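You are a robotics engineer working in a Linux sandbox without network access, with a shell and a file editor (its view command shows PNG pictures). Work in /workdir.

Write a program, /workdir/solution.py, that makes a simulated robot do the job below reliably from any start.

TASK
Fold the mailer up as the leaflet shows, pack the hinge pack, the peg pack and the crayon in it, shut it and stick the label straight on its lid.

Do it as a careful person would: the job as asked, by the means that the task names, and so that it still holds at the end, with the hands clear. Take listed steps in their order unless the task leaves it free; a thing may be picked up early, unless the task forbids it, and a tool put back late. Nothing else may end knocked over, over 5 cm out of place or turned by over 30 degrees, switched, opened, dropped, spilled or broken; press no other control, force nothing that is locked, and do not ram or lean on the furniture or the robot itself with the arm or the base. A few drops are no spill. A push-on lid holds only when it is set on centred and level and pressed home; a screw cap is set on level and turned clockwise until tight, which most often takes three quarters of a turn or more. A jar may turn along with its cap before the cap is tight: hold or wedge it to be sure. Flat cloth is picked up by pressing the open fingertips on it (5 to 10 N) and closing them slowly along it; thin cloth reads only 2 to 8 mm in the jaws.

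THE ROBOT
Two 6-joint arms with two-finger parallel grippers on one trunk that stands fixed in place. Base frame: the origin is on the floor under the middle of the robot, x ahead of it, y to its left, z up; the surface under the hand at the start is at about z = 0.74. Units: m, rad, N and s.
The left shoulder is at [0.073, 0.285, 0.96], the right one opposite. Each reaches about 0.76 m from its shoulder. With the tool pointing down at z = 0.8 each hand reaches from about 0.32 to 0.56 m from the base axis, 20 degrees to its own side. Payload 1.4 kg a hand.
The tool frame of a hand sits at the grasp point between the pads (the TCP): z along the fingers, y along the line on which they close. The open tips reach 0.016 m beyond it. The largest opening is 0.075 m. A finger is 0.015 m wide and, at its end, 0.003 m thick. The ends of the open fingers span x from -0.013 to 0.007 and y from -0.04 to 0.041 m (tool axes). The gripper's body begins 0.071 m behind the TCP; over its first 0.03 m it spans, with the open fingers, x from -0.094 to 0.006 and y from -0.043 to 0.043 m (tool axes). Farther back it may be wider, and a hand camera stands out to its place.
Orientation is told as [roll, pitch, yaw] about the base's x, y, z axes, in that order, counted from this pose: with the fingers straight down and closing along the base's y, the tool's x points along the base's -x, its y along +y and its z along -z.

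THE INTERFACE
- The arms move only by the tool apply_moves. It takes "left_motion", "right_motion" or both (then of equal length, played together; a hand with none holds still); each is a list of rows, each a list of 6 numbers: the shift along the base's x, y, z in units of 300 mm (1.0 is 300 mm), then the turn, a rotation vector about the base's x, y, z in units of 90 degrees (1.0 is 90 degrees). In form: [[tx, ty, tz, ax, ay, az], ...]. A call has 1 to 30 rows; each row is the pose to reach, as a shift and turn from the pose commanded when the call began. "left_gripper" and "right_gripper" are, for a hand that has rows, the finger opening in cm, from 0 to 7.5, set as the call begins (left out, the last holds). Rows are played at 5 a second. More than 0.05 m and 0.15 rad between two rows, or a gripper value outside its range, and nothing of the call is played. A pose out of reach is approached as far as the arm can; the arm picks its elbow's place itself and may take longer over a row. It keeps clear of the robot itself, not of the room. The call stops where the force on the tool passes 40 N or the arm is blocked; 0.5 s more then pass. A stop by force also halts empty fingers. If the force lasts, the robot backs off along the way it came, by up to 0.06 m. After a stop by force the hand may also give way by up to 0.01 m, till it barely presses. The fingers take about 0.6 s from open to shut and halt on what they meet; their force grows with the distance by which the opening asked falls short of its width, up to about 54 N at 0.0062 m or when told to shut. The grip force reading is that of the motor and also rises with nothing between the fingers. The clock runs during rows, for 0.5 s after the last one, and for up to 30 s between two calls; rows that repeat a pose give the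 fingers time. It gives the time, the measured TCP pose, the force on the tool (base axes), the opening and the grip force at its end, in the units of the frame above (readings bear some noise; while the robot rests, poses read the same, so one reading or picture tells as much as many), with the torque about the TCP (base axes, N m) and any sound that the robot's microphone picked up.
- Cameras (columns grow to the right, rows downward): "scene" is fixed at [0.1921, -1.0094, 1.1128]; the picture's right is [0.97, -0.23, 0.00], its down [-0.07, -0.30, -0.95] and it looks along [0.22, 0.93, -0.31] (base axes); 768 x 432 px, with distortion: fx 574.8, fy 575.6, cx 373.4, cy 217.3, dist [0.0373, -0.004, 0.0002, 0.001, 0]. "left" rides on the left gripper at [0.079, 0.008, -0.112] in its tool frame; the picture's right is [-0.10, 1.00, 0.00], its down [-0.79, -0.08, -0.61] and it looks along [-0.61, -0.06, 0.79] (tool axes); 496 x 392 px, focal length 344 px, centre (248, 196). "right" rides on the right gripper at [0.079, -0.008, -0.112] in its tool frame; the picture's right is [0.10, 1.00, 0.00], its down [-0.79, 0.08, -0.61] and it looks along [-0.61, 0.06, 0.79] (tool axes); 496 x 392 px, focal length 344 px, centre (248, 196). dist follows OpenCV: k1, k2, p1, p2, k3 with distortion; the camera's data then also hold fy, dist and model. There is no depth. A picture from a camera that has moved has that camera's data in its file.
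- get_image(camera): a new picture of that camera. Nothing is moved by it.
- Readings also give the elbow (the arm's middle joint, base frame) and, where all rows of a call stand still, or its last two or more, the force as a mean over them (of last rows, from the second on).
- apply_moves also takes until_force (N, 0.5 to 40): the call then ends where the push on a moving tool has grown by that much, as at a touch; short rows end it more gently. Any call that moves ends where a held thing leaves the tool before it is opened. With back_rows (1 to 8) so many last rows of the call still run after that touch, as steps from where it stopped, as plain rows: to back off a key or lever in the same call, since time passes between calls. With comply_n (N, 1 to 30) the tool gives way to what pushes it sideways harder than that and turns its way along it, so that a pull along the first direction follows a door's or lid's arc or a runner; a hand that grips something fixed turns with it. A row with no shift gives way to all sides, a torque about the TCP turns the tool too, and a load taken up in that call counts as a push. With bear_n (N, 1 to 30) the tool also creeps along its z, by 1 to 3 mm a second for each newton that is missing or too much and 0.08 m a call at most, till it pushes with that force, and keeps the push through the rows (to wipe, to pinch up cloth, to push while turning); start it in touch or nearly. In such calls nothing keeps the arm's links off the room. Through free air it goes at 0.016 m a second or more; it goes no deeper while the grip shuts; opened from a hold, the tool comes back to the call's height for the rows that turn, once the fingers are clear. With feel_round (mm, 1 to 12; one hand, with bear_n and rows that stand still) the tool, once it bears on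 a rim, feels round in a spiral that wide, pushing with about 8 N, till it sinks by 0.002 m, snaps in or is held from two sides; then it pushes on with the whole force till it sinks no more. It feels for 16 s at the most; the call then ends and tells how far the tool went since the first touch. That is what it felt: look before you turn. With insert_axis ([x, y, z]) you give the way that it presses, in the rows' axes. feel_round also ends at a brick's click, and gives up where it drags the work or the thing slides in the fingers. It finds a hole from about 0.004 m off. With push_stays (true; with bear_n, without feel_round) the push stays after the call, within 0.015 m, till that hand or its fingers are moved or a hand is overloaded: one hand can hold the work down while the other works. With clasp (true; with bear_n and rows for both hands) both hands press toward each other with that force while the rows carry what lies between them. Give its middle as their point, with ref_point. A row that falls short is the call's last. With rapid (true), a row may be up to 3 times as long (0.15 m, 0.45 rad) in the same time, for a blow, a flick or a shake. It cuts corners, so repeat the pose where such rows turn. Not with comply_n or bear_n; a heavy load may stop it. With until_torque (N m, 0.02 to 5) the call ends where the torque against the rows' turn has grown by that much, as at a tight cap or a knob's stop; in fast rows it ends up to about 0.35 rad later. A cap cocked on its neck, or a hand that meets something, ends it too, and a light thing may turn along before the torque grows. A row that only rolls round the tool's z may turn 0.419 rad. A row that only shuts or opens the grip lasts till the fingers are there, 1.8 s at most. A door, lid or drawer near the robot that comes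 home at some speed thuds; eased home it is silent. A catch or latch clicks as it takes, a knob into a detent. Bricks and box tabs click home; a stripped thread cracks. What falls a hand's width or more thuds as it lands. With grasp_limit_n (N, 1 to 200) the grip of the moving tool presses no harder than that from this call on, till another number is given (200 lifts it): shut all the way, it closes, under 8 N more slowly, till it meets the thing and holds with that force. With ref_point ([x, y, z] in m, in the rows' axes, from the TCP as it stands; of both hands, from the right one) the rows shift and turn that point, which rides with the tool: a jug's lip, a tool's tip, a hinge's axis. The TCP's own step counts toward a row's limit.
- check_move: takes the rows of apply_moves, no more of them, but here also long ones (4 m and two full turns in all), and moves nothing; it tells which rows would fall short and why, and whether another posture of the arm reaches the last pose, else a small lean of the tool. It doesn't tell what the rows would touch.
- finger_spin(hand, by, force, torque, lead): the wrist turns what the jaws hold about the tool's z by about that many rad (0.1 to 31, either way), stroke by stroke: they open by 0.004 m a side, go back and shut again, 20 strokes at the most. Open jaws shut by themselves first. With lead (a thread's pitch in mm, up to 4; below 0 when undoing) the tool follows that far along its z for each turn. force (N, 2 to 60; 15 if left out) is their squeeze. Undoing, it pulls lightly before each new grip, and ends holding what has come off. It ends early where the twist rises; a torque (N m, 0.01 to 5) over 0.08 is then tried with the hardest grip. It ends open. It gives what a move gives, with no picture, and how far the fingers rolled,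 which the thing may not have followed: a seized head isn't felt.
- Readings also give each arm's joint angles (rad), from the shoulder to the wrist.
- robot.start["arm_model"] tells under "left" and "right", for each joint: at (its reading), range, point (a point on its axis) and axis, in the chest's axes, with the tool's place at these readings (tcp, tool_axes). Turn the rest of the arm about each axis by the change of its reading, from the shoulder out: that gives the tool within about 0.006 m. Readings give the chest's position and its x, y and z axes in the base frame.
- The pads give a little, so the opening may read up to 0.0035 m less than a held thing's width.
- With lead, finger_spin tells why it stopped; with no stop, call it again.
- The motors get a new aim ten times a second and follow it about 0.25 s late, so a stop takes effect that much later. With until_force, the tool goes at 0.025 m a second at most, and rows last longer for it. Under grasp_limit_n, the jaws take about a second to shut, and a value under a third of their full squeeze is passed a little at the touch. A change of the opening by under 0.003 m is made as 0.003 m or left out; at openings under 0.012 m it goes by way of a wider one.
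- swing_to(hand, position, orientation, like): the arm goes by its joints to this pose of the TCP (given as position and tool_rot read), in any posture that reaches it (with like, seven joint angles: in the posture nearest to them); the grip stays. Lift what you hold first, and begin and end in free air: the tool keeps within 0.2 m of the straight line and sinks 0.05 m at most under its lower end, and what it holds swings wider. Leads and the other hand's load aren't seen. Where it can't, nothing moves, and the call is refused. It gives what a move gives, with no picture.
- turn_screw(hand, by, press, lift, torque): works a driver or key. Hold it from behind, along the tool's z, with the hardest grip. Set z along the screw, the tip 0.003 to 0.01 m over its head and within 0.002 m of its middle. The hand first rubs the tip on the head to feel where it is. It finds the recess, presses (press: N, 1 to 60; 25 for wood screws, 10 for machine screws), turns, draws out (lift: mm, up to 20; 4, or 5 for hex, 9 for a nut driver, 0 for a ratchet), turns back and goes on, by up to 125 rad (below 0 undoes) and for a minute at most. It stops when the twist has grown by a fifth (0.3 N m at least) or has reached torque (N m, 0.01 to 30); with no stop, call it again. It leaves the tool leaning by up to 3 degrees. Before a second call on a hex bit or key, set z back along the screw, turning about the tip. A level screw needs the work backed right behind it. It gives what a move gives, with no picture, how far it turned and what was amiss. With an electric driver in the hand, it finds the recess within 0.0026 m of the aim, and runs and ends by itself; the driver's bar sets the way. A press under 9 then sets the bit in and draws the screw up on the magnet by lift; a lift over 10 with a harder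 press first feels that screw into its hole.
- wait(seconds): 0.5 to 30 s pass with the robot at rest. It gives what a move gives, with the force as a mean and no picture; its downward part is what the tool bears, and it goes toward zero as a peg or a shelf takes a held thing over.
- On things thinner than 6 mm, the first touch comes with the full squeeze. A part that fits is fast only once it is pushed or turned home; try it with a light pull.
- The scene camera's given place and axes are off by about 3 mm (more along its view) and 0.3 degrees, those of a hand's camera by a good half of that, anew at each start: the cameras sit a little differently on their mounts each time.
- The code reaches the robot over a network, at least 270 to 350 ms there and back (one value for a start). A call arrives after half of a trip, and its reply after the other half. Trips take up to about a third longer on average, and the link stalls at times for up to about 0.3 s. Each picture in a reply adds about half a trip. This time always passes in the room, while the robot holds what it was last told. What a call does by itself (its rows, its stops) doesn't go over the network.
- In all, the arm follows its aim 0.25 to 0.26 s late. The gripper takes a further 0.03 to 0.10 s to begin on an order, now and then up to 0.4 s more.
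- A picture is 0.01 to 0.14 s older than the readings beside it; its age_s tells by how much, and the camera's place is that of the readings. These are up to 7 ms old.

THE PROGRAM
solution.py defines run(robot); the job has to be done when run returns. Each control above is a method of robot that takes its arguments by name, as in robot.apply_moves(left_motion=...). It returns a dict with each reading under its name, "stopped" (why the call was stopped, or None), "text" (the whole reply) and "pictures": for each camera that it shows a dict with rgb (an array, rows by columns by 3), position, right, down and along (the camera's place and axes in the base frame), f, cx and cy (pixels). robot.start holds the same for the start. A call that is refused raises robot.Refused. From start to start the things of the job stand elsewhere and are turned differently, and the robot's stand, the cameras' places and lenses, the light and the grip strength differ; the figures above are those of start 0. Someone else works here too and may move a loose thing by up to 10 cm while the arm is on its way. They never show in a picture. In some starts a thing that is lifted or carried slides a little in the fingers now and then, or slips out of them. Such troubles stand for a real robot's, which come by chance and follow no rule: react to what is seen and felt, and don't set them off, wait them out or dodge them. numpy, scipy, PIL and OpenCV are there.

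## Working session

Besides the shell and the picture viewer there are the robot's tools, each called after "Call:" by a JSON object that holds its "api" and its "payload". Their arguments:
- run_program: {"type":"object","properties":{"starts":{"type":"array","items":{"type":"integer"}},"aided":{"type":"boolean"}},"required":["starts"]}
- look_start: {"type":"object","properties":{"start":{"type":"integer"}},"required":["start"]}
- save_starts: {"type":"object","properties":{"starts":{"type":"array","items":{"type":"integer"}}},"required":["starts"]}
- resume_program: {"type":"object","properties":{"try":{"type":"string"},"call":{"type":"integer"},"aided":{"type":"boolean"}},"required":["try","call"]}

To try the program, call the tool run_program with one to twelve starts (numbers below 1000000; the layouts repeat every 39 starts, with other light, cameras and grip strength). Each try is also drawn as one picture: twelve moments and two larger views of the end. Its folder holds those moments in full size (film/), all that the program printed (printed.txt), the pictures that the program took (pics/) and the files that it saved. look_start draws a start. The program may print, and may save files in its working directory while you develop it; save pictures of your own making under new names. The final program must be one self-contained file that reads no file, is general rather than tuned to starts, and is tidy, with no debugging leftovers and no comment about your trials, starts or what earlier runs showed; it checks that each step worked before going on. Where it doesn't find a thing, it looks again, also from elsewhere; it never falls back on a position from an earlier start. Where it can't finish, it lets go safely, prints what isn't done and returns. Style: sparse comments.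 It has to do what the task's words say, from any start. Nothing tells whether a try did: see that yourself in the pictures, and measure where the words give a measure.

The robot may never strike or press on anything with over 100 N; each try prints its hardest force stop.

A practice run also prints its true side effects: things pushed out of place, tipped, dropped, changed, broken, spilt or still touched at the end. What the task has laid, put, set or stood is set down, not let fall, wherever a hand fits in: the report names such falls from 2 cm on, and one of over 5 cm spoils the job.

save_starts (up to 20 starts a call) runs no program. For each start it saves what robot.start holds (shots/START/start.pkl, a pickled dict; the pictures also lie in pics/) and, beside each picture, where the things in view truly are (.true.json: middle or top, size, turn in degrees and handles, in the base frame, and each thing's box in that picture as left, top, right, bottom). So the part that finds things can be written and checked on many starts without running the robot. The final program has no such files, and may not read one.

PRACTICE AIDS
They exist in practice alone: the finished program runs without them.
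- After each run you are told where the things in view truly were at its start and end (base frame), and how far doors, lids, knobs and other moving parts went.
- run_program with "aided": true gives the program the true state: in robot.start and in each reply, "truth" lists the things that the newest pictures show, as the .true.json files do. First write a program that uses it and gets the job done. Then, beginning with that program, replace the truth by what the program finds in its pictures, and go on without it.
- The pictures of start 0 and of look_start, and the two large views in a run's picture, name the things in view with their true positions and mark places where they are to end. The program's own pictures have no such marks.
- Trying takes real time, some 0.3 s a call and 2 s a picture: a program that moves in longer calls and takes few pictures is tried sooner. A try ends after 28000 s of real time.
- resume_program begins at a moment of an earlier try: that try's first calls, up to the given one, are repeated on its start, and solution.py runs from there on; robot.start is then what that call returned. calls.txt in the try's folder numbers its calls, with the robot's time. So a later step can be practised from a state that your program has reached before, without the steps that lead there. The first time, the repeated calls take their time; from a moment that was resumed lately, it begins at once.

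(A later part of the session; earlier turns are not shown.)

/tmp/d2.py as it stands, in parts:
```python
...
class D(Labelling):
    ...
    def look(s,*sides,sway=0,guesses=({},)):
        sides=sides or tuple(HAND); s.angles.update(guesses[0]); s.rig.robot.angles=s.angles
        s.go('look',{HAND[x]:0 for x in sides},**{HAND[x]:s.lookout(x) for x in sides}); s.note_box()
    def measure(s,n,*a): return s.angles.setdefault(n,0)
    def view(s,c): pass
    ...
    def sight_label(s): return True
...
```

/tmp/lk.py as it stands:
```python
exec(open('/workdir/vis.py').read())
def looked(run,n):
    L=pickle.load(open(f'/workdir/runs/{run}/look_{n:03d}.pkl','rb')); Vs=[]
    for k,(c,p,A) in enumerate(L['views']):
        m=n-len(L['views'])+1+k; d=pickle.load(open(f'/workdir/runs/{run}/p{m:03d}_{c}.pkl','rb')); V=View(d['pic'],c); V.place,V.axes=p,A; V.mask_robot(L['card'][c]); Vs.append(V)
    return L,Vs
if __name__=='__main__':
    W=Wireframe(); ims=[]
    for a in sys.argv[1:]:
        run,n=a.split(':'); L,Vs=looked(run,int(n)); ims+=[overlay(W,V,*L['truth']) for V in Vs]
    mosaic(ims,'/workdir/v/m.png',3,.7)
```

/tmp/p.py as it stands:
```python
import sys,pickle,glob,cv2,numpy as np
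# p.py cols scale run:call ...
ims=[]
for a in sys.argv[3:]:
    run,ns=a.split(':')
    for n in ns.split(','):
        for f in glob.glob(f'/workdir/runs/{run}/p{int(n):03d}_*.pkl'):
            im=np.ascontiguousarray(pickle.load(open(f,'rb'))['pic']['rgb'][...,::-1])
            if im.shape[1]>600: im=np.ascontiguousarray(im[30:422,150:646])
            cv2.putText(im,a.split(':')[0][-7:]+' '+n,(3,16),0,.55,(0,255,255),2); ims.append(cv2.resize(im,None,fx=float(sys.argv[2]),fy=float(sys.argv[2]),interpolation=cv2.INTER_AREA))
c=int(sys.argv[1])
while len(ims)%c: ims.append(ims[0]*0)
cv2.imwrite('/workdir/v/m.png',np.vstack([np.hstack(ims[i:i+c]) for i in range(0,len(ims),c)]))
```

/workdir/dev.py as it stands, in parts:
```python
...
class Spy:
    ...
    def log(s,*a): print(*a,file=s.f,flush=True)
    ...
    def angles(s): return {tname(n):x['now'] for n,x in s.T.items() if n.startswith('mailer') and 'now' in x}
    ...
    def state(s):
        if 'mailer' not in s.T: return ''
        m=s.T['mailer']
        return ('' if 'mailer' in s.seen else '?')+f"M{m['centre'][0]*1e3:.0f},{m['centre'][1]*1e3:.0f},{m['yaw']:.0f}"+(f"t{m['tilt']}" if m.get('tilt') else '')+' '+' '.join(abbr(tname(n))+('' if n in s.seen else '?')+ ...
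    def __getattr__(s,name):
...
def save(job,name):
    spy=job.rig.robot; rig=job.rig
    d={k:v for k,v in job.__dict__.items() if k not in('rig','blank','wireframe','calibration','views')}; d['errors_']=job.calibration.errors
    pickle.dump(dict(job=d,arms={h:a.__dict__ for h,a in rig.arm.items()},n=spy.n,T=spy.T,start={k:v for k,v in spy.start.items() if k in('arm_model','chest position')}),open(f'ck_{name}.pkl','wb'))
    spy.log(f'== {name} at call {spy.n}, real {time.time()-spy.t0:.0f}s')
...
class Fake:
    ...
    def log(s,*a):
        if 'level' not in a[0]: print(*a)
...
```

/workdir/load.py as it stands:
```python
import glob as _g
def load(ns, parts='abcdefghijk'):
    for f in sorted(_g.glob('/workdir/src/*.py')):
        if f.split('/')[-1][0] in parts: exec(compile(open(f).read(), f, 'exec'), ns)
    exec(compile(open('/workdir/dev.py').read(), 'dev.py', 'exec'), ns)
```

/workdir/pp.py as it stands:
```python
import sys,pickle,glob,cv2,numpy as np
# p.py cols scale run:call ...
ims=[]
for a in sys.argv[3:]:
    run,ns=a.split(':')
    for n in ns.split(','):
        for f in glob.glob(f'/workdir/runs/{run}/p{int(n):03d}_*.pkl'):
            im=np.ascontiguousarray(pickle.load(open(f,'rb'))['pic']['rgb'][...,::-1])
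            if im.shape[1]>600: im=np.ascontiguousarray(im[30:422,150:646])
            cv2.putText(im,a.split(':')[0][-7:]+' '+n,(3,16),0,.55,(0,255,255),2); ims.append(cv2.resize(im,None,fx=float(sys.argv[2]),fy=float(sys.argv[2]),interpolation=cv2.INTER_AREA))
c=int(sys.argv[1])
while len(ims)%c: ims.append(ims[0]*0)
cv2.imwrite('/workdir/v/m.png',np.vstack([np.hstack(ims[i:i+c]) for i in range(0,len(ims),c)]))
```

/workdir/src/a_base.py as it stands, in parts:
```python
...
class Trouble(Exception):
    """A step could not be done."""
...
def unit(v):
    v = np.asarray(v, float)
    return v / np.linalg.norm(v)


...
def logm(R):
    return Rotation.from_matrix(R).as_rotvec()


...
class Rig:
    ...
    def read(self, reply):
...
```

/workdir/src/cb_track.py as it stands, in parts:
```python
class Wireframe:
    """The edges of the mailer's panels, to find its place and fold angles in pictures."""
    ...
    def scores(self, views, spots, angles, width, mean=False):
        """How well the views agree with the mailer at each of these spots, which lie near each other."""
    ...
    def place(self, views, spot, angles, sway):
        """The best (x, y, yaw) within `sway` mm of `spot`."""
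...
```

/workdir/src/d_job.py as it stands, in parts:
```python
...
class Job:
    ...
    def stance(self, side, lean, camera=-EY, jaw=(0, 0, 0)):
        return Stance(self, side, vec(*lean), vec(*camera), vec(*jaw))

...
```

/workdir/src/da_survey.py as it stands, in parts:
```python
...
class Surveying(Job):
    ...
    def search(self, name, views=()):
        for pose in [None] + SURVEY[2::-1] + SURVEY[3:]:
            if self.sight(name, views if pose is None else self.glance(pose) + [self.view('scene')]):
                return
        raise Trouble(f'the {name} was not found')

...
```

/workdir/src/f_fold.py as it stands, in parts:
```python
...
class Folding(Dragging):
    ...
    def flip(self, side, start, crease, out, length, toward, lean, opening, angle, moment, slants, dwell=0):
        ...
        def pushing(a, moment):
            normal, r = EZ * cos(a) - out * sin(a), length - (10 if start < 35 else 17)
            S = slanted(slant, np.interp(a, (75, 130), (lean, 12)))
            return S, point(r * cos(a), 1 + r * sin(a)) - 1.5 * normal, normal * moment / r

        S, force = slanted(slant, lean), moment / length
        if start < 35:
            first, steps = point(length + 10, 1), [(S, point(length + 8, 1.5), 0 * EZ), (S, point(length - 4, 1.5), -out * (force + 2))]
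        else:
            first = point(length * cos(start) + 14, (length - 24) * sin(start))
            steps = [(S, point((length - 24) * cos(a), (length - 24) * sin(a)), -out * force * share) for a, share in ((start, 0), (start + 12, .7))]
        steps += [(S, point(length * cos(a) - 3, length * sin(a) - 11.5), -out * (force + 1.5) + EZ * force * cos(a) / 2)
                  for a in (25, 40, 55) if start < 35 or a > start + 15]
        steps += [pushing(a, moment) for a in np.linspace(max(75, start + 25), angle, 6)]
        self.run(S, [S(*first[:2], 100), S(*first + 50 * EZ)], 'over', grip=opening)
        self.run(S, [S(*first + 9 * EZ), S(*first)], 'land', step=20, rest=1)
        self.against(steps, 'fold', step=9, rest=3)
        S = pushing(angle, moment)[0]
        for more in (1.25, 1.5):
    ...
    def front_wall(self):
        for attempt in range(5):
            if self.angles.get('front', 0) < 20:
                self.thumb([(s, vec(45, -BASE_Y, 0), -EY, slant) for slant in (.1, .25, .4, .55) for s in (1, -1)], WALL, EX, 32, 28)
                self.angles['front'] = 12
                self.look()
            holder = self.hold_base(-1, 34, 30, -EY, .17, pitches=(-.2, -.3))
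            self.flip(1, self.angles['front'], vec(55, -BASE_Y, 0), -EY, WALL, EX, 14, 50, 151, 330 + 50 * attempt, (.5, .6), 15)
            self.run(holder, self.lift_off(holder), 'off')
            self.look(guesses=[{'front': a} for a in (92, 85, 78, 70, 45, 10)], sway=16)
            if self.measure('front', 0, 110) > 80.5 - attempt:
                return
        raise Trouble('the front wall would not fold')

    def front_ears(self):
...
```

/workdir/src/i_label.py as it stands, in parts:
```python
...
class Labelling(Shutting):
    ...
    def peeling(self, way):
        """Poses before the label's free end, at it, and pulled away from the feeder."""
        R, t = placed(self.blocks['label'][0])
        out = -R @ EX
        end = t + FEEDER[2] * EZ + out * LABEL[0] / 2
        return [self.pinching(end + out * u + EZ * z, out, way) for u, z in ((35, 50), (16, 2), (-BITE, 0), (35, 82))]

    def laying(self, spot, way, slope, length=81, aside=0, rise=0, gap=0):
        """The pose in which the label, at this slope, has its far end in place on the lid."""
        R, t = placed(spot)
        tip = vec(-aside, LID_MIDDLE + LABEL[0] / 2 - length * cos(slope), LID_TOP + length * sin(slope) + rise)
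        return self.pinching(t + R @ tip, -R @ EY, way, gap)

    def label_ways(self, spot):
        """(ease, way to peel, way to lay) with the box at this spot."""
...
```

```bash
cd /workdir && grep -vE 'img|choice|level' runs/058_start25/log.txt | sed -E 's/ (be)[LR]\??=-?[0-9]+//g' | cut -c1-150 | sed -n 13,29p; cat > /tmp/lk2.py <<'EOF'
__name__='x'; exec(open('/tmp/lk.py').read())
W=Wireframe(); ims=[]
for run,n in (('058_start25',114),):
    L,Vs=looked(run,n); sp,an=L['truth']; sp=W.place(Vs,sp,an,12)
    for e in (an['front ear',1],0):
      for w in (2.,.7):
        print(run,'ears',e,w,[ (a,round(W.scores(Vs,[sp],{**an,'front':a,('front ear',1):e,('front ear',-1):e},w)[0])) for a in range(61,100,3)])
EOF
python /tmp/lk2.py
```

```text
106 land t281 R(55,-97,12) d(-0,1,4) F(3,-2,10) g50  M384,-21,-93 F=14
107 fold t288 L(-37,20,-4) d(55,79,76) F(-2,2,30) g0 R(55,6,39) d(-10,-11,16) F(2,-4,9) g50  M384,-21,-93 feL=-15 feR=-15 F=142
108  t290 L(-37,19,-4) d(55,79,76) F(-2,3,29) g0 R(55,6,39) d(-10,-11,16) F(1,-4,10) g50  M384,-21,-93 feL=-16 feR=-16 F=142
   reached [-0.3 35.6 33.5] 136.6710236551849
109  t306  M384,-21,-93 feL=-20 feR=-20 F=144
110 off t307 L(-36,22,-3) d(51,56,75) F(-2,-1,29) g0 R(53,-41,81) d(-2,1,-0) F(-1,2,-2) g50  M384,-21,-93 feL=-8 feR=-8 F=86
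111 off t309 L(-35,21,75) d(1,-0,-2) F(0,-0,-1) g0  M384,-21,-93 feL=-8 feR=-8 F=86
112 look t314 L(-194,-69,169) d(1,1,-1) F(-0,0,-0) g0 R(194,-71,169) d(-1,-1,-1) F(1,0,-0) g0  M384,-21,-93 feL=-8 feR=-8 F?=86
   LOOK err [ 1.1 -0.5 -0.2] moved [ 0.5 -1.2  0.2] score 1.32 
   MEASURE F 70 true 86 !!!
116 over t323 L(-36,9,81) d(-2,-1,1) F(-1,-1,1) g0  M384,-21,-93 feL=-8 feR=-8 F=86
117 hold t326 L(-37,21,-4) d(54,63,75) F(-1,0,28) g0  M384,-21,-93 feL=-8 feR?=-8 F=86
118 over t330 R(57,-63,89) d(2,1,1) F(-0,-0,-1) g50  M384,-21,-93 feL=-8 feR=-8 F=86
119 land t331 R(57,-63,39) d(2,1,1) F(1,-1,-0) g50  M384,-21,-93 feL=-8 feR=-8 F=86
120 fold t338 L(-37,19,-4) d(56,87,76) F(-2,3,30) g0 R(68,14,19) d(-0,1,2) F(-0,-1,-0) g50  M384,-21,-93 feL=-8 feR=-8 F=86
   reached [13.  43.9 12.9] 163.66948761969334
121  t353  M384,-21,-93 feL=-8 feR=-8 F=86Traceback (most recent call last):
  File "/tmp/lk2.py", line 4, in <module>
    L,Vs=looked(run,n); sp,an=L['truth']; sp=W.place(Vs,sp,an,12)
         ~~~~~~^^^^^^^
  File "<string>", line 3, in looked
FileNotFoundError: [Errno 2] No such file or directory: '/workdir/runs/058_start25/look_114.pkl'
```

```bash
cd /workdir && sed -i 's/,114)/,115)/' /tmp/lk2.py && python /tmp/lk2.py
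```

```text
058_start25 ears -8.2 2.0 [(61, 752), (64, 784), (67, 857), (70, 939), (73, 938), (76, 954), (79, 943), (82, 965), (85, 1014), (88, 1002), (91, 898), (94, 771), (97, 713)]
058_start25 ears -8.2 0.7 [(61, 843), (64, 857), (67, 894), (70, 963), (73, 997), (76, 1013), (79, 1017), (82, 1068), (85, 1149), (88, 1096), (91, 959), (94, 869), (97, 845)]
058_start25 ears 0 2.0 [(61, 754), (64, 810), (67, 914), (70, 982), (73, 935), (76, 946), (79, 940), (82, 938), (85, 951), (88, 922), (91, 834), (94, 726), (97, 680)]
058_start25 ears 0 0.7 [(61, 840), (64, 869), (67, 934), (70, 1025), (73, 1029), (76, 1020), (79, 1018), (82, 1027), (85, 1052), (88, 996), (91, 884), (94, 819), (97, 808)]
```

```bash
cd /workdir && cat > /tmp/h.py <<'EOF'
exec(open('/workdir/vis.py').read())
F=Fake(25,(388,0,-90)); j=Folding(F); j.spot=vec(388,0,-90)
P=j.stance(1,unit(EZ+.5*EX)*cos(14)-EY*sin(14),EX,-EY*25)
for f in (EY*5,-EZ*5,EX*5):
    p,R=P(55,-54,45,f); print(f,P.axes.T@(p+R@P.reach-P.origin)-(55,-54,45),np.degrees(P.axes.T@logm(R@P.R.T)))
EOF
python /tmp/h.py; grep -E "fold|STOP" runs/058_start25/log.txt | sed -E 's/ (be)[LR]\??=-?[0-9]+//g' | cut -c1-200
```

```text
[0. 5. 0.] [-5.5 31.3 15. ] [ 6.3  1.6 -1. ]
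[-0. -0. -5.] [ 12.3 -13.8 -14.2] [-2.9 -2.6 -0.1]
[5. 0. 0.] [ 26.7  -7.2 -11. ] [-1.9 -5.  -1.7]
107 fold t288 L(-37,20,-4) d(55,79,76) F(-2,2,30) g0 R(55,6,39) d(-10,-11,16) F(2,-4,9) g50  M384,-21,-93 feL=-15 feR=-15 F=142
120 fold t338 L(-37,19,-4) d(56,87,76) F(-2,3,30) g0 R(68,14,19) d(-0,1,2) F(-0,-1,-0) g50  M384,-21,-93 feL=-8 feR=-8 F=86
132 fold t384 L(-31,28,5) d(63,100,85) F(-1,1,1) g0 R(50,32,77) d(-20,18,61) F(0,-0,-0) g50 STOP16l arm was blocked (hand on something outsi M385,-21,-93 feL=-8 feR=-8 F=86
135  t392 L(-31,29,6) d(64,102,86) F(1,0,0) g0 R(59,33,59) d(-11,20,43) F(0,-1,-1) g50 STOP22l arm was blocked (hand on something outsi M386,-22,-93 feL=-8 feR=-8 F=86
150 fold t450 L(-37,17,-4) d(59,94,76) F(-2,3,31) g0 R(71,16,17) d(-0,2,3) F(-0,-1,0) g50  M385,-22,-93 feL=-8 feR=-8 F=86
162 fold t499 L(-32,27,5) d(65,107,86) F(-1,-1,2) g0 R(67,32,39) d(-7,16,26) F(-2,2,-2) g50 STOP25l arm was blocked (hand on something outsi M385,-22,-93 feL=-8 feR=-8 F=86
TROUBLE the front wall would not fold
```

```bash
cd /workdir && python - <<'EOF'
p='src/f_fold.py'; s=open(p).read()
s=s.replace("- 1.5 * normal, normal * moment / r\n","- 1.5 * normal, normal * moment / r * np.interp(a, (110, 140), (.75, 1))\n")
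s=s.replace("((start, 0), (start + 12, .7))","((start, 0), (start + 12, .6))")
s=s.replace("14, 50, 151, 330 + 50 * attempt, (.5, .6), 15)","14, 50, 151, 330, (.5, .6), 15)")
old=s[s.index("            self.look(guesses=[{'front': a}"):s.index("                return\n        raise Trouble('the front wall")]
new='''            # Folded far, the wall presses its ears on the side walls, and they bend back.
            self.look(guesses=[{'front': a, **{('front ear', side): min(0, 3 * (83 - a)) for side in HAND}}
                               for a in (10, 45, 66, 73, 79, 83, 86, 89, 93)], sway=16)
            rough = self.angles['front']
            if self.measure('front', *((rough - 3, rough + 3) if rough > 70 else (0, 70))) > 80.5 - attempt:
'''
s=s.replace(old,new)
open(p,'w').write(s)
EOF
python /tmp/d2.py 390 0 -90 | head -3
```

```text
25 hold l.body/beL=7
106 look t350 l:28 r:28 
Traceback (most recent call last):
  File "/tmp/d2.py", line 27, in <module>
    j.back_ears(); j.front_wall(); j.front_ears(); j.raise_back(True); j.side_walls(); F.R,F.c=j.R,j.t
                   ~~~~~~~~~~~~^^
  File "/workdir/src/f_fold.py", line 344, in front_wall
    raise Trouble('the front wall would not fold')
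Trouble: the front wall would not fold
```

Call:
{"api": "resume_program", "payload": {"try": "056_start25", "call": 89, "aided": true}}

```text
start 25: the program ran to its end; ended at 881 s after 263 calls; force stops 0; side effects: none; picture: runs/059_start25/film.png
truly, at the start (base frame, m): mailer middle [0.401, -0.025, 0.741], turned -102.0 degrees; hinge pack middle [0.4, 0.317, 0.75], turned -66.0 degrees; mailer inside top [0.405, -0.026, 0.743], turned -102.0 degrees; peg pack middle [0.509, 0.283, 0.749], turned 38.0 degrees; crayon middle [0.332, -0.349, 0.749], turned -53.0 degrees; label middle [0.552, -0.335, 0.815], turned -100.0 degrees; mailer right wall top middle [0.368, -0.182, 0.741], turned to 0.0 degrees (shut 90.0, open 0.0); mailer right inner wall middle [0.361, -0.213, 0.741], turned to 0.0 degrees (shut 90.0, open 0.0); mailer left front ear middle [0.346, 0.108, 0.741], turned to -0.0 degrees (shut 90.0, open 0.0); mailer right outer wall middle [0.375, -0.15, 0.741], turned to -0.0 degrees (shut 90.0, open 0.0); mailer right back ear middle [0.456, -0.158, 0.741], turned to 0.0 degrees (shut 90.0, open 0.0); mailer right front ear middle [0.297, -0.124, 0.741], turned to -0.0 degrees (shut 90.0, open 0.0); mailer left outer wall middle [0.428, 0.099, 0.741], turned to -0.0 degrees (shut 90.0, open 0.0); mailer left wall top middle [0.435, 0.131, 0.741], turned to 0.0 degrees (shut 90.0, open 0.0); mailer front wall middle [0.32, -0.008, 0.741], turned to 0.0 degrees (shut 90.0, open 0.0); mailer left inner wall middle [0.441, 0.162, 0.741], turned to 0.0 degrees (shut 90.0, open 0.0)
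truly, at the end (base frame, m): label middle [0.421, -0.001, 0.799], turned -84.0 degrees; mailer right wall top middle [0.42, -0.096, 0.8], turned to 84.0 degrees (shut 90.0, open 0.0); mailer left wall top middle [0.402, 0.093, 0.8], turned to 86.2 degrees (shut 90.0, open 0.0); mailer right outer wall middle [0.421, -0.099, 0.771], turned to 89.5 degrees (shut 90.0, open 0.0); mailer left outer wall middle [0.401, 0.097, 0.771], turned to 89.5 degrees (shut 90.0, open 0.0); mailer right inner wall middle [0.42, -0.092, 0.772], turned to 95.3 degrees (shut 90.0, open 0.0); mailer left inner wall middle [0.402, 0.09, 0.771], turned to 93.1 degrees (shut 90.0, open 0.0); mailer right lid wing middle [0.42, -0.083, 0.776], turned to 102.8 degrees (shut 90.0, open 0.0); mailer left lid wing middle [0.404, 0.081, 0.777], turned to 103.3 degrees (shut 90.0, open 0.0); mailer lid middle [0.411, -0.001, 0.797], turned to 91.5 degrees (shut 90.0, open 0.0); mailer front wall middle [0.357, -0.007, 0.77], turned to 89.4 degrees (shut 90.0, open 0.0); mailer tuck flap middle [0.36, -0.006, 0.769], turned to 88.0 degrees (shut 90.0, open 0.0); label feeder middle [0.59, -0.342, 0.777], turned -100.0 degrees
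truly, parts that move: mailer right wall top turns from 90 (shut) to 0 (open) degrees: 0 at the start, -0.6 to 96.9 on the way, 84 at the end; mailer right inner wall turns from 90 (shut) to 0 (open) degrees: 0 at the start, -0.6 to 111.1 on the way, 95.3 at the end; mailer left front ear turns from 90 (shut) to 0 (open) degrees: -0 at the start, -21.3 to 151.5 on the way, 89.5 at the end; mailer right outer wall turns from 90 (shut) to 0 (open) degrees: -0 at the start, -0.8 to 90.5 on the way, 89.5 at the end; mailer right back ear turns from 90 (shut) to 0 (open) degrees: 0 at the start, 0 to 91.2 on the way, 89.5 at the end; mailer right front ear turns from 90 (shut) to 0 (open) degrees: -0 at the start, -21.3 to 151.9 on the way, 89.5 at the end; mailer left outer wall turns from 90 (shut) to 0 (open) degrees: -0 at the start, -0.4 to 90.4 on the way, 89.5 at the end; mailer left wall top turns from 90 (shut) to 0 (open) degrees: 0 at the start, -1.2 to 98.2 on the way, 86.2 at the end
(np.float64(0.0020000000000000018), '056_start25', 'B')
```

```bash
cd /workdir; ./sm 059
```

```text
## 059_start25: strokes 0 stops 4 reach 0
F 86/86 ;feL -9/-9 ;feL 85/84 ;feR -8/-9 ;feR 84/85 ;[front 140];B 85/86 ;[raised 163]; clicks 2; clicks 2;[box 235]; CHECK hinge(-44,3,13) y-90 t0 peg p(9,1,12) y-90 t0 crayo(55,3,12) y-89 t0 label(332,166,75) y-9 t0;[packed 283];L 91/92 ;[shut 321];[done 352]; CHECK hinge(-43,-0,13) y-90 t0 peg p(10,-3,12) y89 t0 crayo(57,-3,12) y-89 t0 label(1,10,59) y0 t3;
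```

View /workdir/runs/059_start25/film.png

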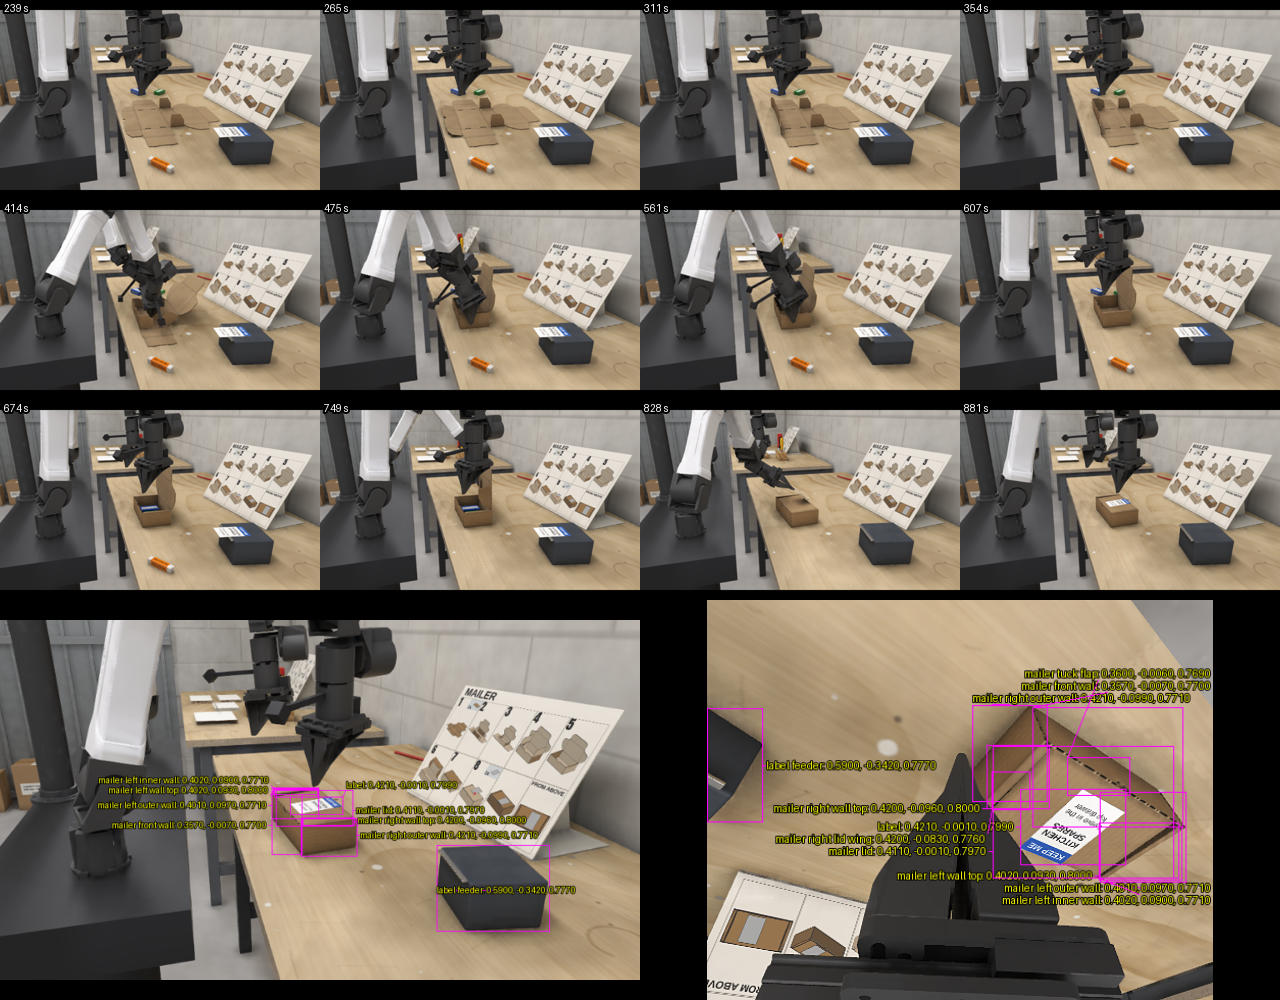

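```bash
cd /workdir && sed -i "s/s.angles.update(guesses\[0\])/s.angles.update(guesses[6 if len(guesses)>8 else 0])/" /tmp/d2.py; awk '/== shut at/{f=1} f' runs/059_start25/log.txt | sed -E 's/ M[0-9]+,.*//' | cut -c1-150; grep STOP runs/059_start25/log.txt | cut -c1-130
```

```text
== shut at call 321, real 1221s
   choice (50, 150, 0.15) 10
322 aside t804 L(-345,-91,170) d(-2,2,-0) F(1,2,0) g0  ?M411,-1,-84 tR=84 iR=95 feL?=90 oR=90 beR?=90 feR?=90 oL=90 tL=86 F=89 iL=93 beL?=90 wL=103 B?
323 over t808 R(333,54,153) d(-2,-0,3) F(-1,-1,-0) g75  ?M411,-1,-84 tR=84 iR=95 feL?=90 oR=90 beR?=90 feR?=90 oL=90 tL=86 F=89 iL=93 beL?=90 wL=103 B
324 img right ?M411,-1,-84 tR=84 iR=95 feL?=90 oR=90 beR?=90 feR?=90 oL=90 tL=86 F=89 iL=93 beL?=90 wL=103 B?=91 L=92 T=88 wR?=103
   way 3.2943933561489396 (55, 0, -1) (55, 0, -1)
325 near t815 R(330,47,76) d(-0,-3,-1) F(-0,-0,1) g21  ?M411,-1,-84 tR=84 iR=95 feL?=90 oR=90 beR?=90 feR?=90 oL=90 tL=86 F=89 iL=93 beL?=90 wL=103 B?
326 in t817 R(338,79,78) d(0,-0,2) F(-0,-1,-2) g21  ?M411,-1,-84 tR=84 iR=95 feL?=90 oR=90 beR?=90 feR?=90 oL=90 tL=86 F=89 iL=93 beL?=90 wL=103 B?=91
327 pinch t818 R(338,84,87) d(0,5,11) F(-1,-2,2) g0  ?M411,-1,-84 tR=84 iR=95 feL?=90 oR=90 beR?=90 feR?=90 oL=90 tL=86 F=89 iL=93 beL?=90 wL=103 B?=9
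328 pull t823 R(325,34,157) d(1,2,-0) F(1,1,-0) g0  ?M411,-1,-84 tR=84 iR=95 feL?=90 oR=90 beR?=90 feR?=90 oL=90 tL=86 F=89 iL=93 beL?=90 wL=103 B?=91
329 carry t827 R(-3,-7,119) d(-1,0,2) F(-0,0,0) g0  ?M411,-1,-84 tR=84 iR=95 feL?=90 oR=90 beR?=90 feR?=90 oL=90 tL=86 F=89 iL=93 beL?=90 wL=103 B?=91
330 img left ?M411,-1,-84 tR=84 iR=95 feL?=90 oR=90 beR?=90 feR?=90 oL=90 tL=86 F=89 iL=93 beL?=90 wL?=103 B?=91 L=92 T?=88 wR?=103
331 img scene ?M411,-1,-84 tR=84 iR=95 feL?=90 oR=90 beR?=90 feR?=90 oL=90 tL=86 F=89 iL=93 beL?=90 wL?=103 B?=91 L=92 T?=88 wR?=103
332 touch t831 L(-92,25,130) d(-2,0,0) F(-1,-1,-0) g0 R(-1,-7,118) d(-1,1,0) F(-1,-0,0) g0  ?M411,-1,-84 tR=84 iR=95 feL?=90 oR=90 beR?=90 feR?=90 oL=
333 arc t836 R(-1,-23,73) d(-1,2,5) F(-0,0,1) g0  ?M411,-1,-84 tR=84 iR=95 feL?=90 oR=90 beR?=90 feR?=90 oL=90 tL=86 F=89 iL=93 beL?=90 wL?=103 B?=91 
334 press t839 L(-1,27,63) d(9,9,22) F(-1,-0,6) g0  ?M411,-1,-84 tR=84 iR=95 feL?=90 oR=90 beR?=90 feR?=90 oL=90 tL=86 F=89 iL=93 beL?=90 wL?=103 B?=9
335 open t841 R(-1,-22,73) d(-1,0,0) F(-1,0,0) g10  ?M411,-1,-84 tR=84 iR=95 feL?=90 oR=90 beR?=90 feR?=90 oL=90 tL=86 F=89 iL=93 beL?=90 wL?=103 B?=9
336 away t844 R(0,-66,109) d(0,1,-3) F(0,0,-0) g10  ?M411,-1,-84 tR=84 iR=95 feL?=90 oR=90 beR?=90 feR?=90 oL=90 tL=86 F=89 iL=93 beL?=90 wL?=103 B?=9
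337 off t846 L(-1,26,111) d(-0,-1,-2) F(-1,-0,-2) g0 R(120,-68,131) d(0,-1,-2) F(-1,1,-1) g10  ?M411,-1,-84 tR=84 iR=95 feL?=90 oR=90 beR?=90 feR?=90 
338 look t851 L(-192,-69,169) d(3,1,-1) F(1,0,-0) g0 R(196,-70,170) d(1,0,-0) F(0,-1,-0) g0  ?M411,-1,-84 tR=84 iR=95 feL?=90 oR=90 beR?=90 feR?=90 oL
339 img left ?M411,-1,-84 tR=84 iR=95 feL?=90 oR=90 beR?=90 feR?=90 oL=90 tL=86 F=89 iL=93 beL?=90 wL=103 B?=91 L=92 T=88 wR?=103
340 img right ?M411,-1,-84 tR=84 iR=95 feL?=90 oR=90 beR?=90 feR?=90 oL=90 tL=86 F=89 iL=93 beL?=90 wL=103 B?=91 L=92 T=88 wR=103
341 img scene ?M411,-1,-84 tR=84 iR=95 feL?=90 oR=90 beR?=90 feR?=90 oL=90 tL=86 F=89 iL=93 beL?=90 wL=103 B?=91 L=92 T=88 wR=103
   LOOK err [ 1.5  0.4 -0.4] moved [ 0.6  1.  -0.3] score 1.64 
342 aside t856 R(316,-161,168) d(2,2,-2) F(-0,0,0) g0  ?M411,-1,-84 tR=84 iR=95 feL?=90 oR=90 beR?=90 feR?=90 oL=90 tL=86 F=89 iL=93 beL?=90 wL=103 B?
343 over t860 L(-0,40,89) d(-0,0,4) F(-1,-1,1) g34  ?M411,-1,-84 tR=84 iR=95 feL?=90 oR=90 beR?=90 feR?=90 oL=90 tL=86 F=89 iL=93 beL?=90 wL=103 B?=91
344 dab t863 L(-2,40,70) d(-2,0,-2) F(2,2,-0) g34  ?M411,-1,-84 tR=84 iR=95 feL?=90 oR=90 beR?=90 feR?=90 oL=90 tL=86 F=89 iL=93 beL?=90 wL=103 B?=91 
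345 dab t866 L(-1,21,69) d(-1,0,-3) F(1,1,1) g34  ?M411,-1,-84 tR=84 iR=95 feL?=90 oR=90 beR?=90 feR?=90 oL=90 tL=86 F=89 iL=93 beL?=90 wL=103 B?=91 L
346 dab t869 L(-0,1,68) d(-0,-1,-4) F(2,2,-0) g34  ?M411,-1,-84 tR=84 iR=95 feL?=90 oR=90 beR?=90 feR?=90 oL=90 tL=86 F=89 iL=93 beL?=90 wL=103 B?=91 
347 dab t872 L(-1,-18,67) d(-1,-1,-5) F(-1,-1,-0) g34  ?M411,-1,-84 tR=84 iR=95 feL?=90 oR=90 beR?=90 feR?=90 oL=90 tL=86 F=89 iL=93 beL?=90 wL=103 B?
348 dab t875 L(-4,-37,65) d(-4,-1,-7) F(0,-0,-2) g34  ?M411,-1,-84 tR=84 iR=95 feL?=90 oR=90 beR?=90 feR?=90 oL=90 tL=86 F=89 iL=93 beL?=90 wL=103 B?=
349 look t879 L(-194,-68,169) d(1,2,-1) F(1,0,-1) g0 R(195,-70,170) d(0,0,-0) F(1,0,-0) g0  ?M411,-1,-84 tR=84 iR=95 feL?=90 oR=90 beR?=90 feR?=90 oL=
350 img left ?M411,-1,-84 tR=84 iR=95 feL?=90 oR=90 beR?=90 feR?=90 oL=90 tL=86 F=89 iL=93 beL?=90 wL=103 B?=91 L=92 T=88 wR=103
351 img right ?M411,-1,-84 tR=84 iR=95 feL?=90 oR=90 beR?=90 feR?=90 oL=90 tL=86 F=89 iL=93 beL?=90 wL=103 B?=91 L=92 T=88 wR=103
352 img scene ?M411,-1,-84 tR=84 iR=95 feL?=90 oR=90 beR?=90 feR?=90 oL=90 tL=86 F=89 iL=93 beL?=90 wL=103 B?=91 L=92 T=88 wR=103
   LOOK err [ 0.9  0.4 -0.4] moved [-0.6  0.   0. ] score 1.62 
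== done at call 352, real 1388s
   CHECK hinge(-43,-0,13) y-90 t0 peg p(10,-3,12) y89 t0 crayo(57,-3,12) y-89 t0 label(1,10,59) y0 t3
173 close t478 R(87,-12,23) d(-8,-0,-4) F(1,-0,0) g12 STOP3r held thing left the tool; the commanded p M387,-10,-93t2 tR=69 iR=108
207 close t553 L(-86,-14,22) d(4,-2,-4) F(-1,-1,-1) g21 STOP3l held thing left the tool; the commanded p M388,-17,-93 tR=86 iR=95 
211 close t562 L(-90,-14,22) d(5,-2,-5) F(0,-0,0) g12 STOP3l held thing left the tool; the commanded p M388,-17,-93 tR=86 iR=95 fe
310 leave t772 L(-121,10,80) d(14,-5,-20) F(1,-0,-2) g16 R(44,-30,70) d(-10,12,24) F(-1,1,3) g13 STOP8r held thing left the tool; 
```

```bash
cd /workdir; cp exp.py v/exp_stages.py; python - <<'EOF'
p='/workdir/dev.py'; s=open(p).read()
s=s.replace("        return ('' if 'mailer' in s.seen else '?')+f\"M{","        if s.angles().get('lid',0)>85: return ''\n        return ('' if 'mailer' in s.seen else '?')+f\"M{")
s=s.replace("for n,x in s.T.items() if n.startswith('mailer') and 'now' in x and abs(x['now'])>1.9)","for n,x in s.T.items() if n.startswith('mailer') and 'now' in x and abs(x['now'])>1.9 and not('ear' in n and 83<x['now']<93) and not(s.angles().get(('outer',-1),0)>88 and s.angles().get(('top',-1),0)>80 and re.search('outer|top|inner',n)))")
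open(p,'w').write(s)
EOF
cat > exp.py <<'EOF'
CHEAT=False
class Exp(Watch,Labelling): pass
def script(j):
    arm=j.rig.arm['right']; j.sight_label(); ease,way,put=j.label_ways(j.spot)
    j.rig.robot.log(j.blocks['label'],j.rig.robot.T['label'])
    before,near,pinch,away=j.peeling(way)
    j.go('before',{'right':32},right=j.way(1,before,125),grasp_limit_n=200,rest=2); j.view('right')
    j.go('near',right=near,rest=2); j.view('right'); j.view('scene')
    j.go('in',right=(pinch[0]+near[0]-arm.p+6*EZ,pinch[1]),step=10,rest=1); j.view('right')
    j.go('pinch',{'right':0},rest=2); j.view('right')
    j.go('pull',right=away,step=6,rest=1); j.view('right')
    hover=j.laying(j.spot,put,97-put[0],81,0,20)
    j.go('carry',right=j.way(1,hover,150),rest=1)
    S=j.stance(-1,(.7,0,1),-EX)
    j.run(S,j.way(-1,S(55,40,155),155),'watch',grip=0,rest=2); j.view('left'); j.view('scene'); j.view('right')
    j.rig.robot.log(j.rig.robot.T['label']); save(j,'hover')
EOF
```

```text
(no output)
```

Call:
{"api": "resume_program", "payload": {"try": "059_start25", "call": 321, "aided": true}}

```text
start 25: the program ran to its end; ended at 830 s after 19 calls; force stops 0; side effects: sp label is still touched; picture: runs/060_start25/film.png
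truly, at the start (base frame, m): mailer middle [0.401, -0.025, 0.741], turned -102.0 degrees; hinge pack middle [0.4, 0.317, 0.75], turned -66.0 degrees; mailer inside top [0.405, -0.026, 0.743], turned -102.0 degrees; peg pack middle [0.509, 0.283, 0.749], turned 38.0 degrees; crayon middle [0.332, -0.349, 0.749], turned -53.0 degrees; label middle [0.552, -0.335, 0.815], turned -100.0 degrees; mailer right wall top middle [0.368, -0.182, 0.741], turned to 0.0 degrees (shut 90.0, open 0.0); mailer right inner wall middle [0.361, -0.213, 0.741], turned to 0.0 degrees (shut 90.0, open 0.0); mailer left front ear middle [0.346, 0.108, 0.741], turned to -0.0 degrees (shut 90.0, open 0.0); mailer right outer wall middle [0.375, -0.15, 0.741], turned to -0.0 degrees (shut 90.0, open 0.0); mailer right back ear middle [0.456, -0.158, 0.741], turned to 0.0 degrees (shut 90.0, open 0.0); mailer right front ear middle [0.297, -0.124, 0.741], turned to -0.0 degrees (shut 90.0, open 0.0); mailer left outer wall middle [0.428, 0.099, 0.741], turned to -0.0 degrees (shut 90.0, open 0.0); mailer left wall top middle [0.435, 0.131, 0.741], turned to 0.0 degrees (shut 90.0, open 0.0); mailer front wall middle [0.32, -0.008, 0.741], turned to 0.0 degrees (shut 90.0, open 0.0); mailer left inner wall middle [0.441, 0.162, 0.741], turned to 0.0 degrees (shut 90.0, open 0.0)
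truly, at the end (base frame, m): label middle [0.425, -0.001, 0.851], turned -84.0 degrees; mailer lid middle [0.412, -0.001, 0.797], turned to 91.5 degrees (shut 90.0, open 0.0); mailer front wall middle [0.357, -0.007, 0.77], turned to 89.4 degrees (shut 90.0, open 0.0); mailer tuck flap middle [0.36, -0.007, 0.769], turned to 88.0 degrees (shut 90.0, open 0.0); mailer left wall top middle [0.401, 0.093, 0.8], turned to 86.2 degrees (shut 90.0, open 0.0); mailer right wall top middle [0.421, -0.096, 0.8], turned to 84.0 degrees (shut 90.0, open 0.0); mailer back wall middle [0.464, 0.004, 0.771], turned to 91.0 degrees (shut 90.0, open 0.0); mailer left lid wing middle [0.404, 0.08, 0.777], turned to 103.3 degrees (shut 90.0, open 0.0); mailer left inner wall middle [0.402, 0.09, 0.771], turned to 93.1 degrees (shut 90.0, open 0.0); mailer left outer wall middle [0.401, 0.097, 0.771], turned to 89.5 degrees (shut 90.0, open 0.0); mailer right outer wall middle [0.421, -0.099, 0.771], turned to 89.5 degrees (shut 90.0, open 0.0); leaflet middle [0.835, -0.011, 0.873], turned -84.0 degrees; label feeder middle [0.59, -0.342, 0.777], turned -100.0 degrees
truly, parts that move: mailer right wall top turns from 90 (shut) to 0 (open) degrees: 0 at the start, -0.6 to 96.9 on the way, 84 at the end; mailer right inner wall turns from 90 (shut) to 0 (open) degrees: 0 at the start, -0.6 to 111.1 on the way, 95.3 at the end; mailer left front ear turns from 90 (shut) to 0 (open) degrees: -0 at the start, -21.3 to 151.5 on the way, 89.5 at the end; mailer right outer wall turns from 90 (shut) to 0 (open) degrees: -0 at the start, -0.8 to 90.5 on the way, 89.5 at the end; mailer right back ear turns from 90 (shut) to 0 (open) degrees: 0 at the start, 0 to 91.2 on the way, 89.5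 at the end; mailer right front ear turns from 90 (shut) to 0 (open) degrees: -0 at the start, -21.3 to 151.9 on the way, 89.5 at the end; mailer left outer wall turns from 90 (shut) to 0 (open) degrees: -0 at the start, -0.4 to 90.4 on the way, 89.5 at the end; mailer left wall top turns from 90 (shut) to 0 (open) degrees: 0 at the start, -1.2 to 98.2 on the way, 86.2 at the end
(np.float64(0.0), '059_start25', 'shut')
```

```bash
cd /workdir; cut -c1-250 runs/060_start25/log.txt; python pp.py 3 .7 060_start25:326,328,329,331,333,335,338,339,340
```

```text
resumed 059_start25 shut
   choice (50, 150, 0.15) 10
322 aside t795 L(-344,-93,169) d(-1,1,-1) F(0,1,-0) g0  
323 over t799 R(334,54,153) d(-2,0,3) F(-0,-1,0) g75  
324 img right 
(array([ 564. , -333.7,  351. ]), array([90., 60., 75.])) {'name': 'label', 'centre': [0.552, -0.335, 0.815], 'size': [0.06, 0.09, 0.0], 'yaw': -100.0, 'tilt': 0, 'foot_top_z': [0.814, 0.816]}
325 before t806 R(326,32,126) d(1,1,1) F(-0,-0,1) g32  
326 img right 
327 near t808 R(330,48,77) d(-0,-2,0) F(0,-0,0) g32  
328 img right 
329 img scene 
330 in t811 R(338,78,83) d(0,-0,2) F(-1,0,1) g32  
331 img right 
332 pinch t813 R(339,80,86) d(1,1,6) F(-1,-0,1) g0  
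333 img right 
334 pull t818 R(325,33,157) d(-0,2,-0) F(1,1,0) g0  
335 img right 
336 carry t823 R(-0,-12,136) d(-0,1,2) F(0,0,1) g0  
337 watch t828 L(-57,39,155) d(-2,-1,0) F(-0,-1,-0) g0  
338 img left 
339 img scene 
340 img right 
{'name': 'label', 'centre': [0.425, -0.001, 0.851], 'size': [0.06, 0.09, 0.0], 'yaw': -84.0, 'tilt': 41, 'foot_top_z': [0.821, 0.88]}
== hover at call 340, real 66s
```

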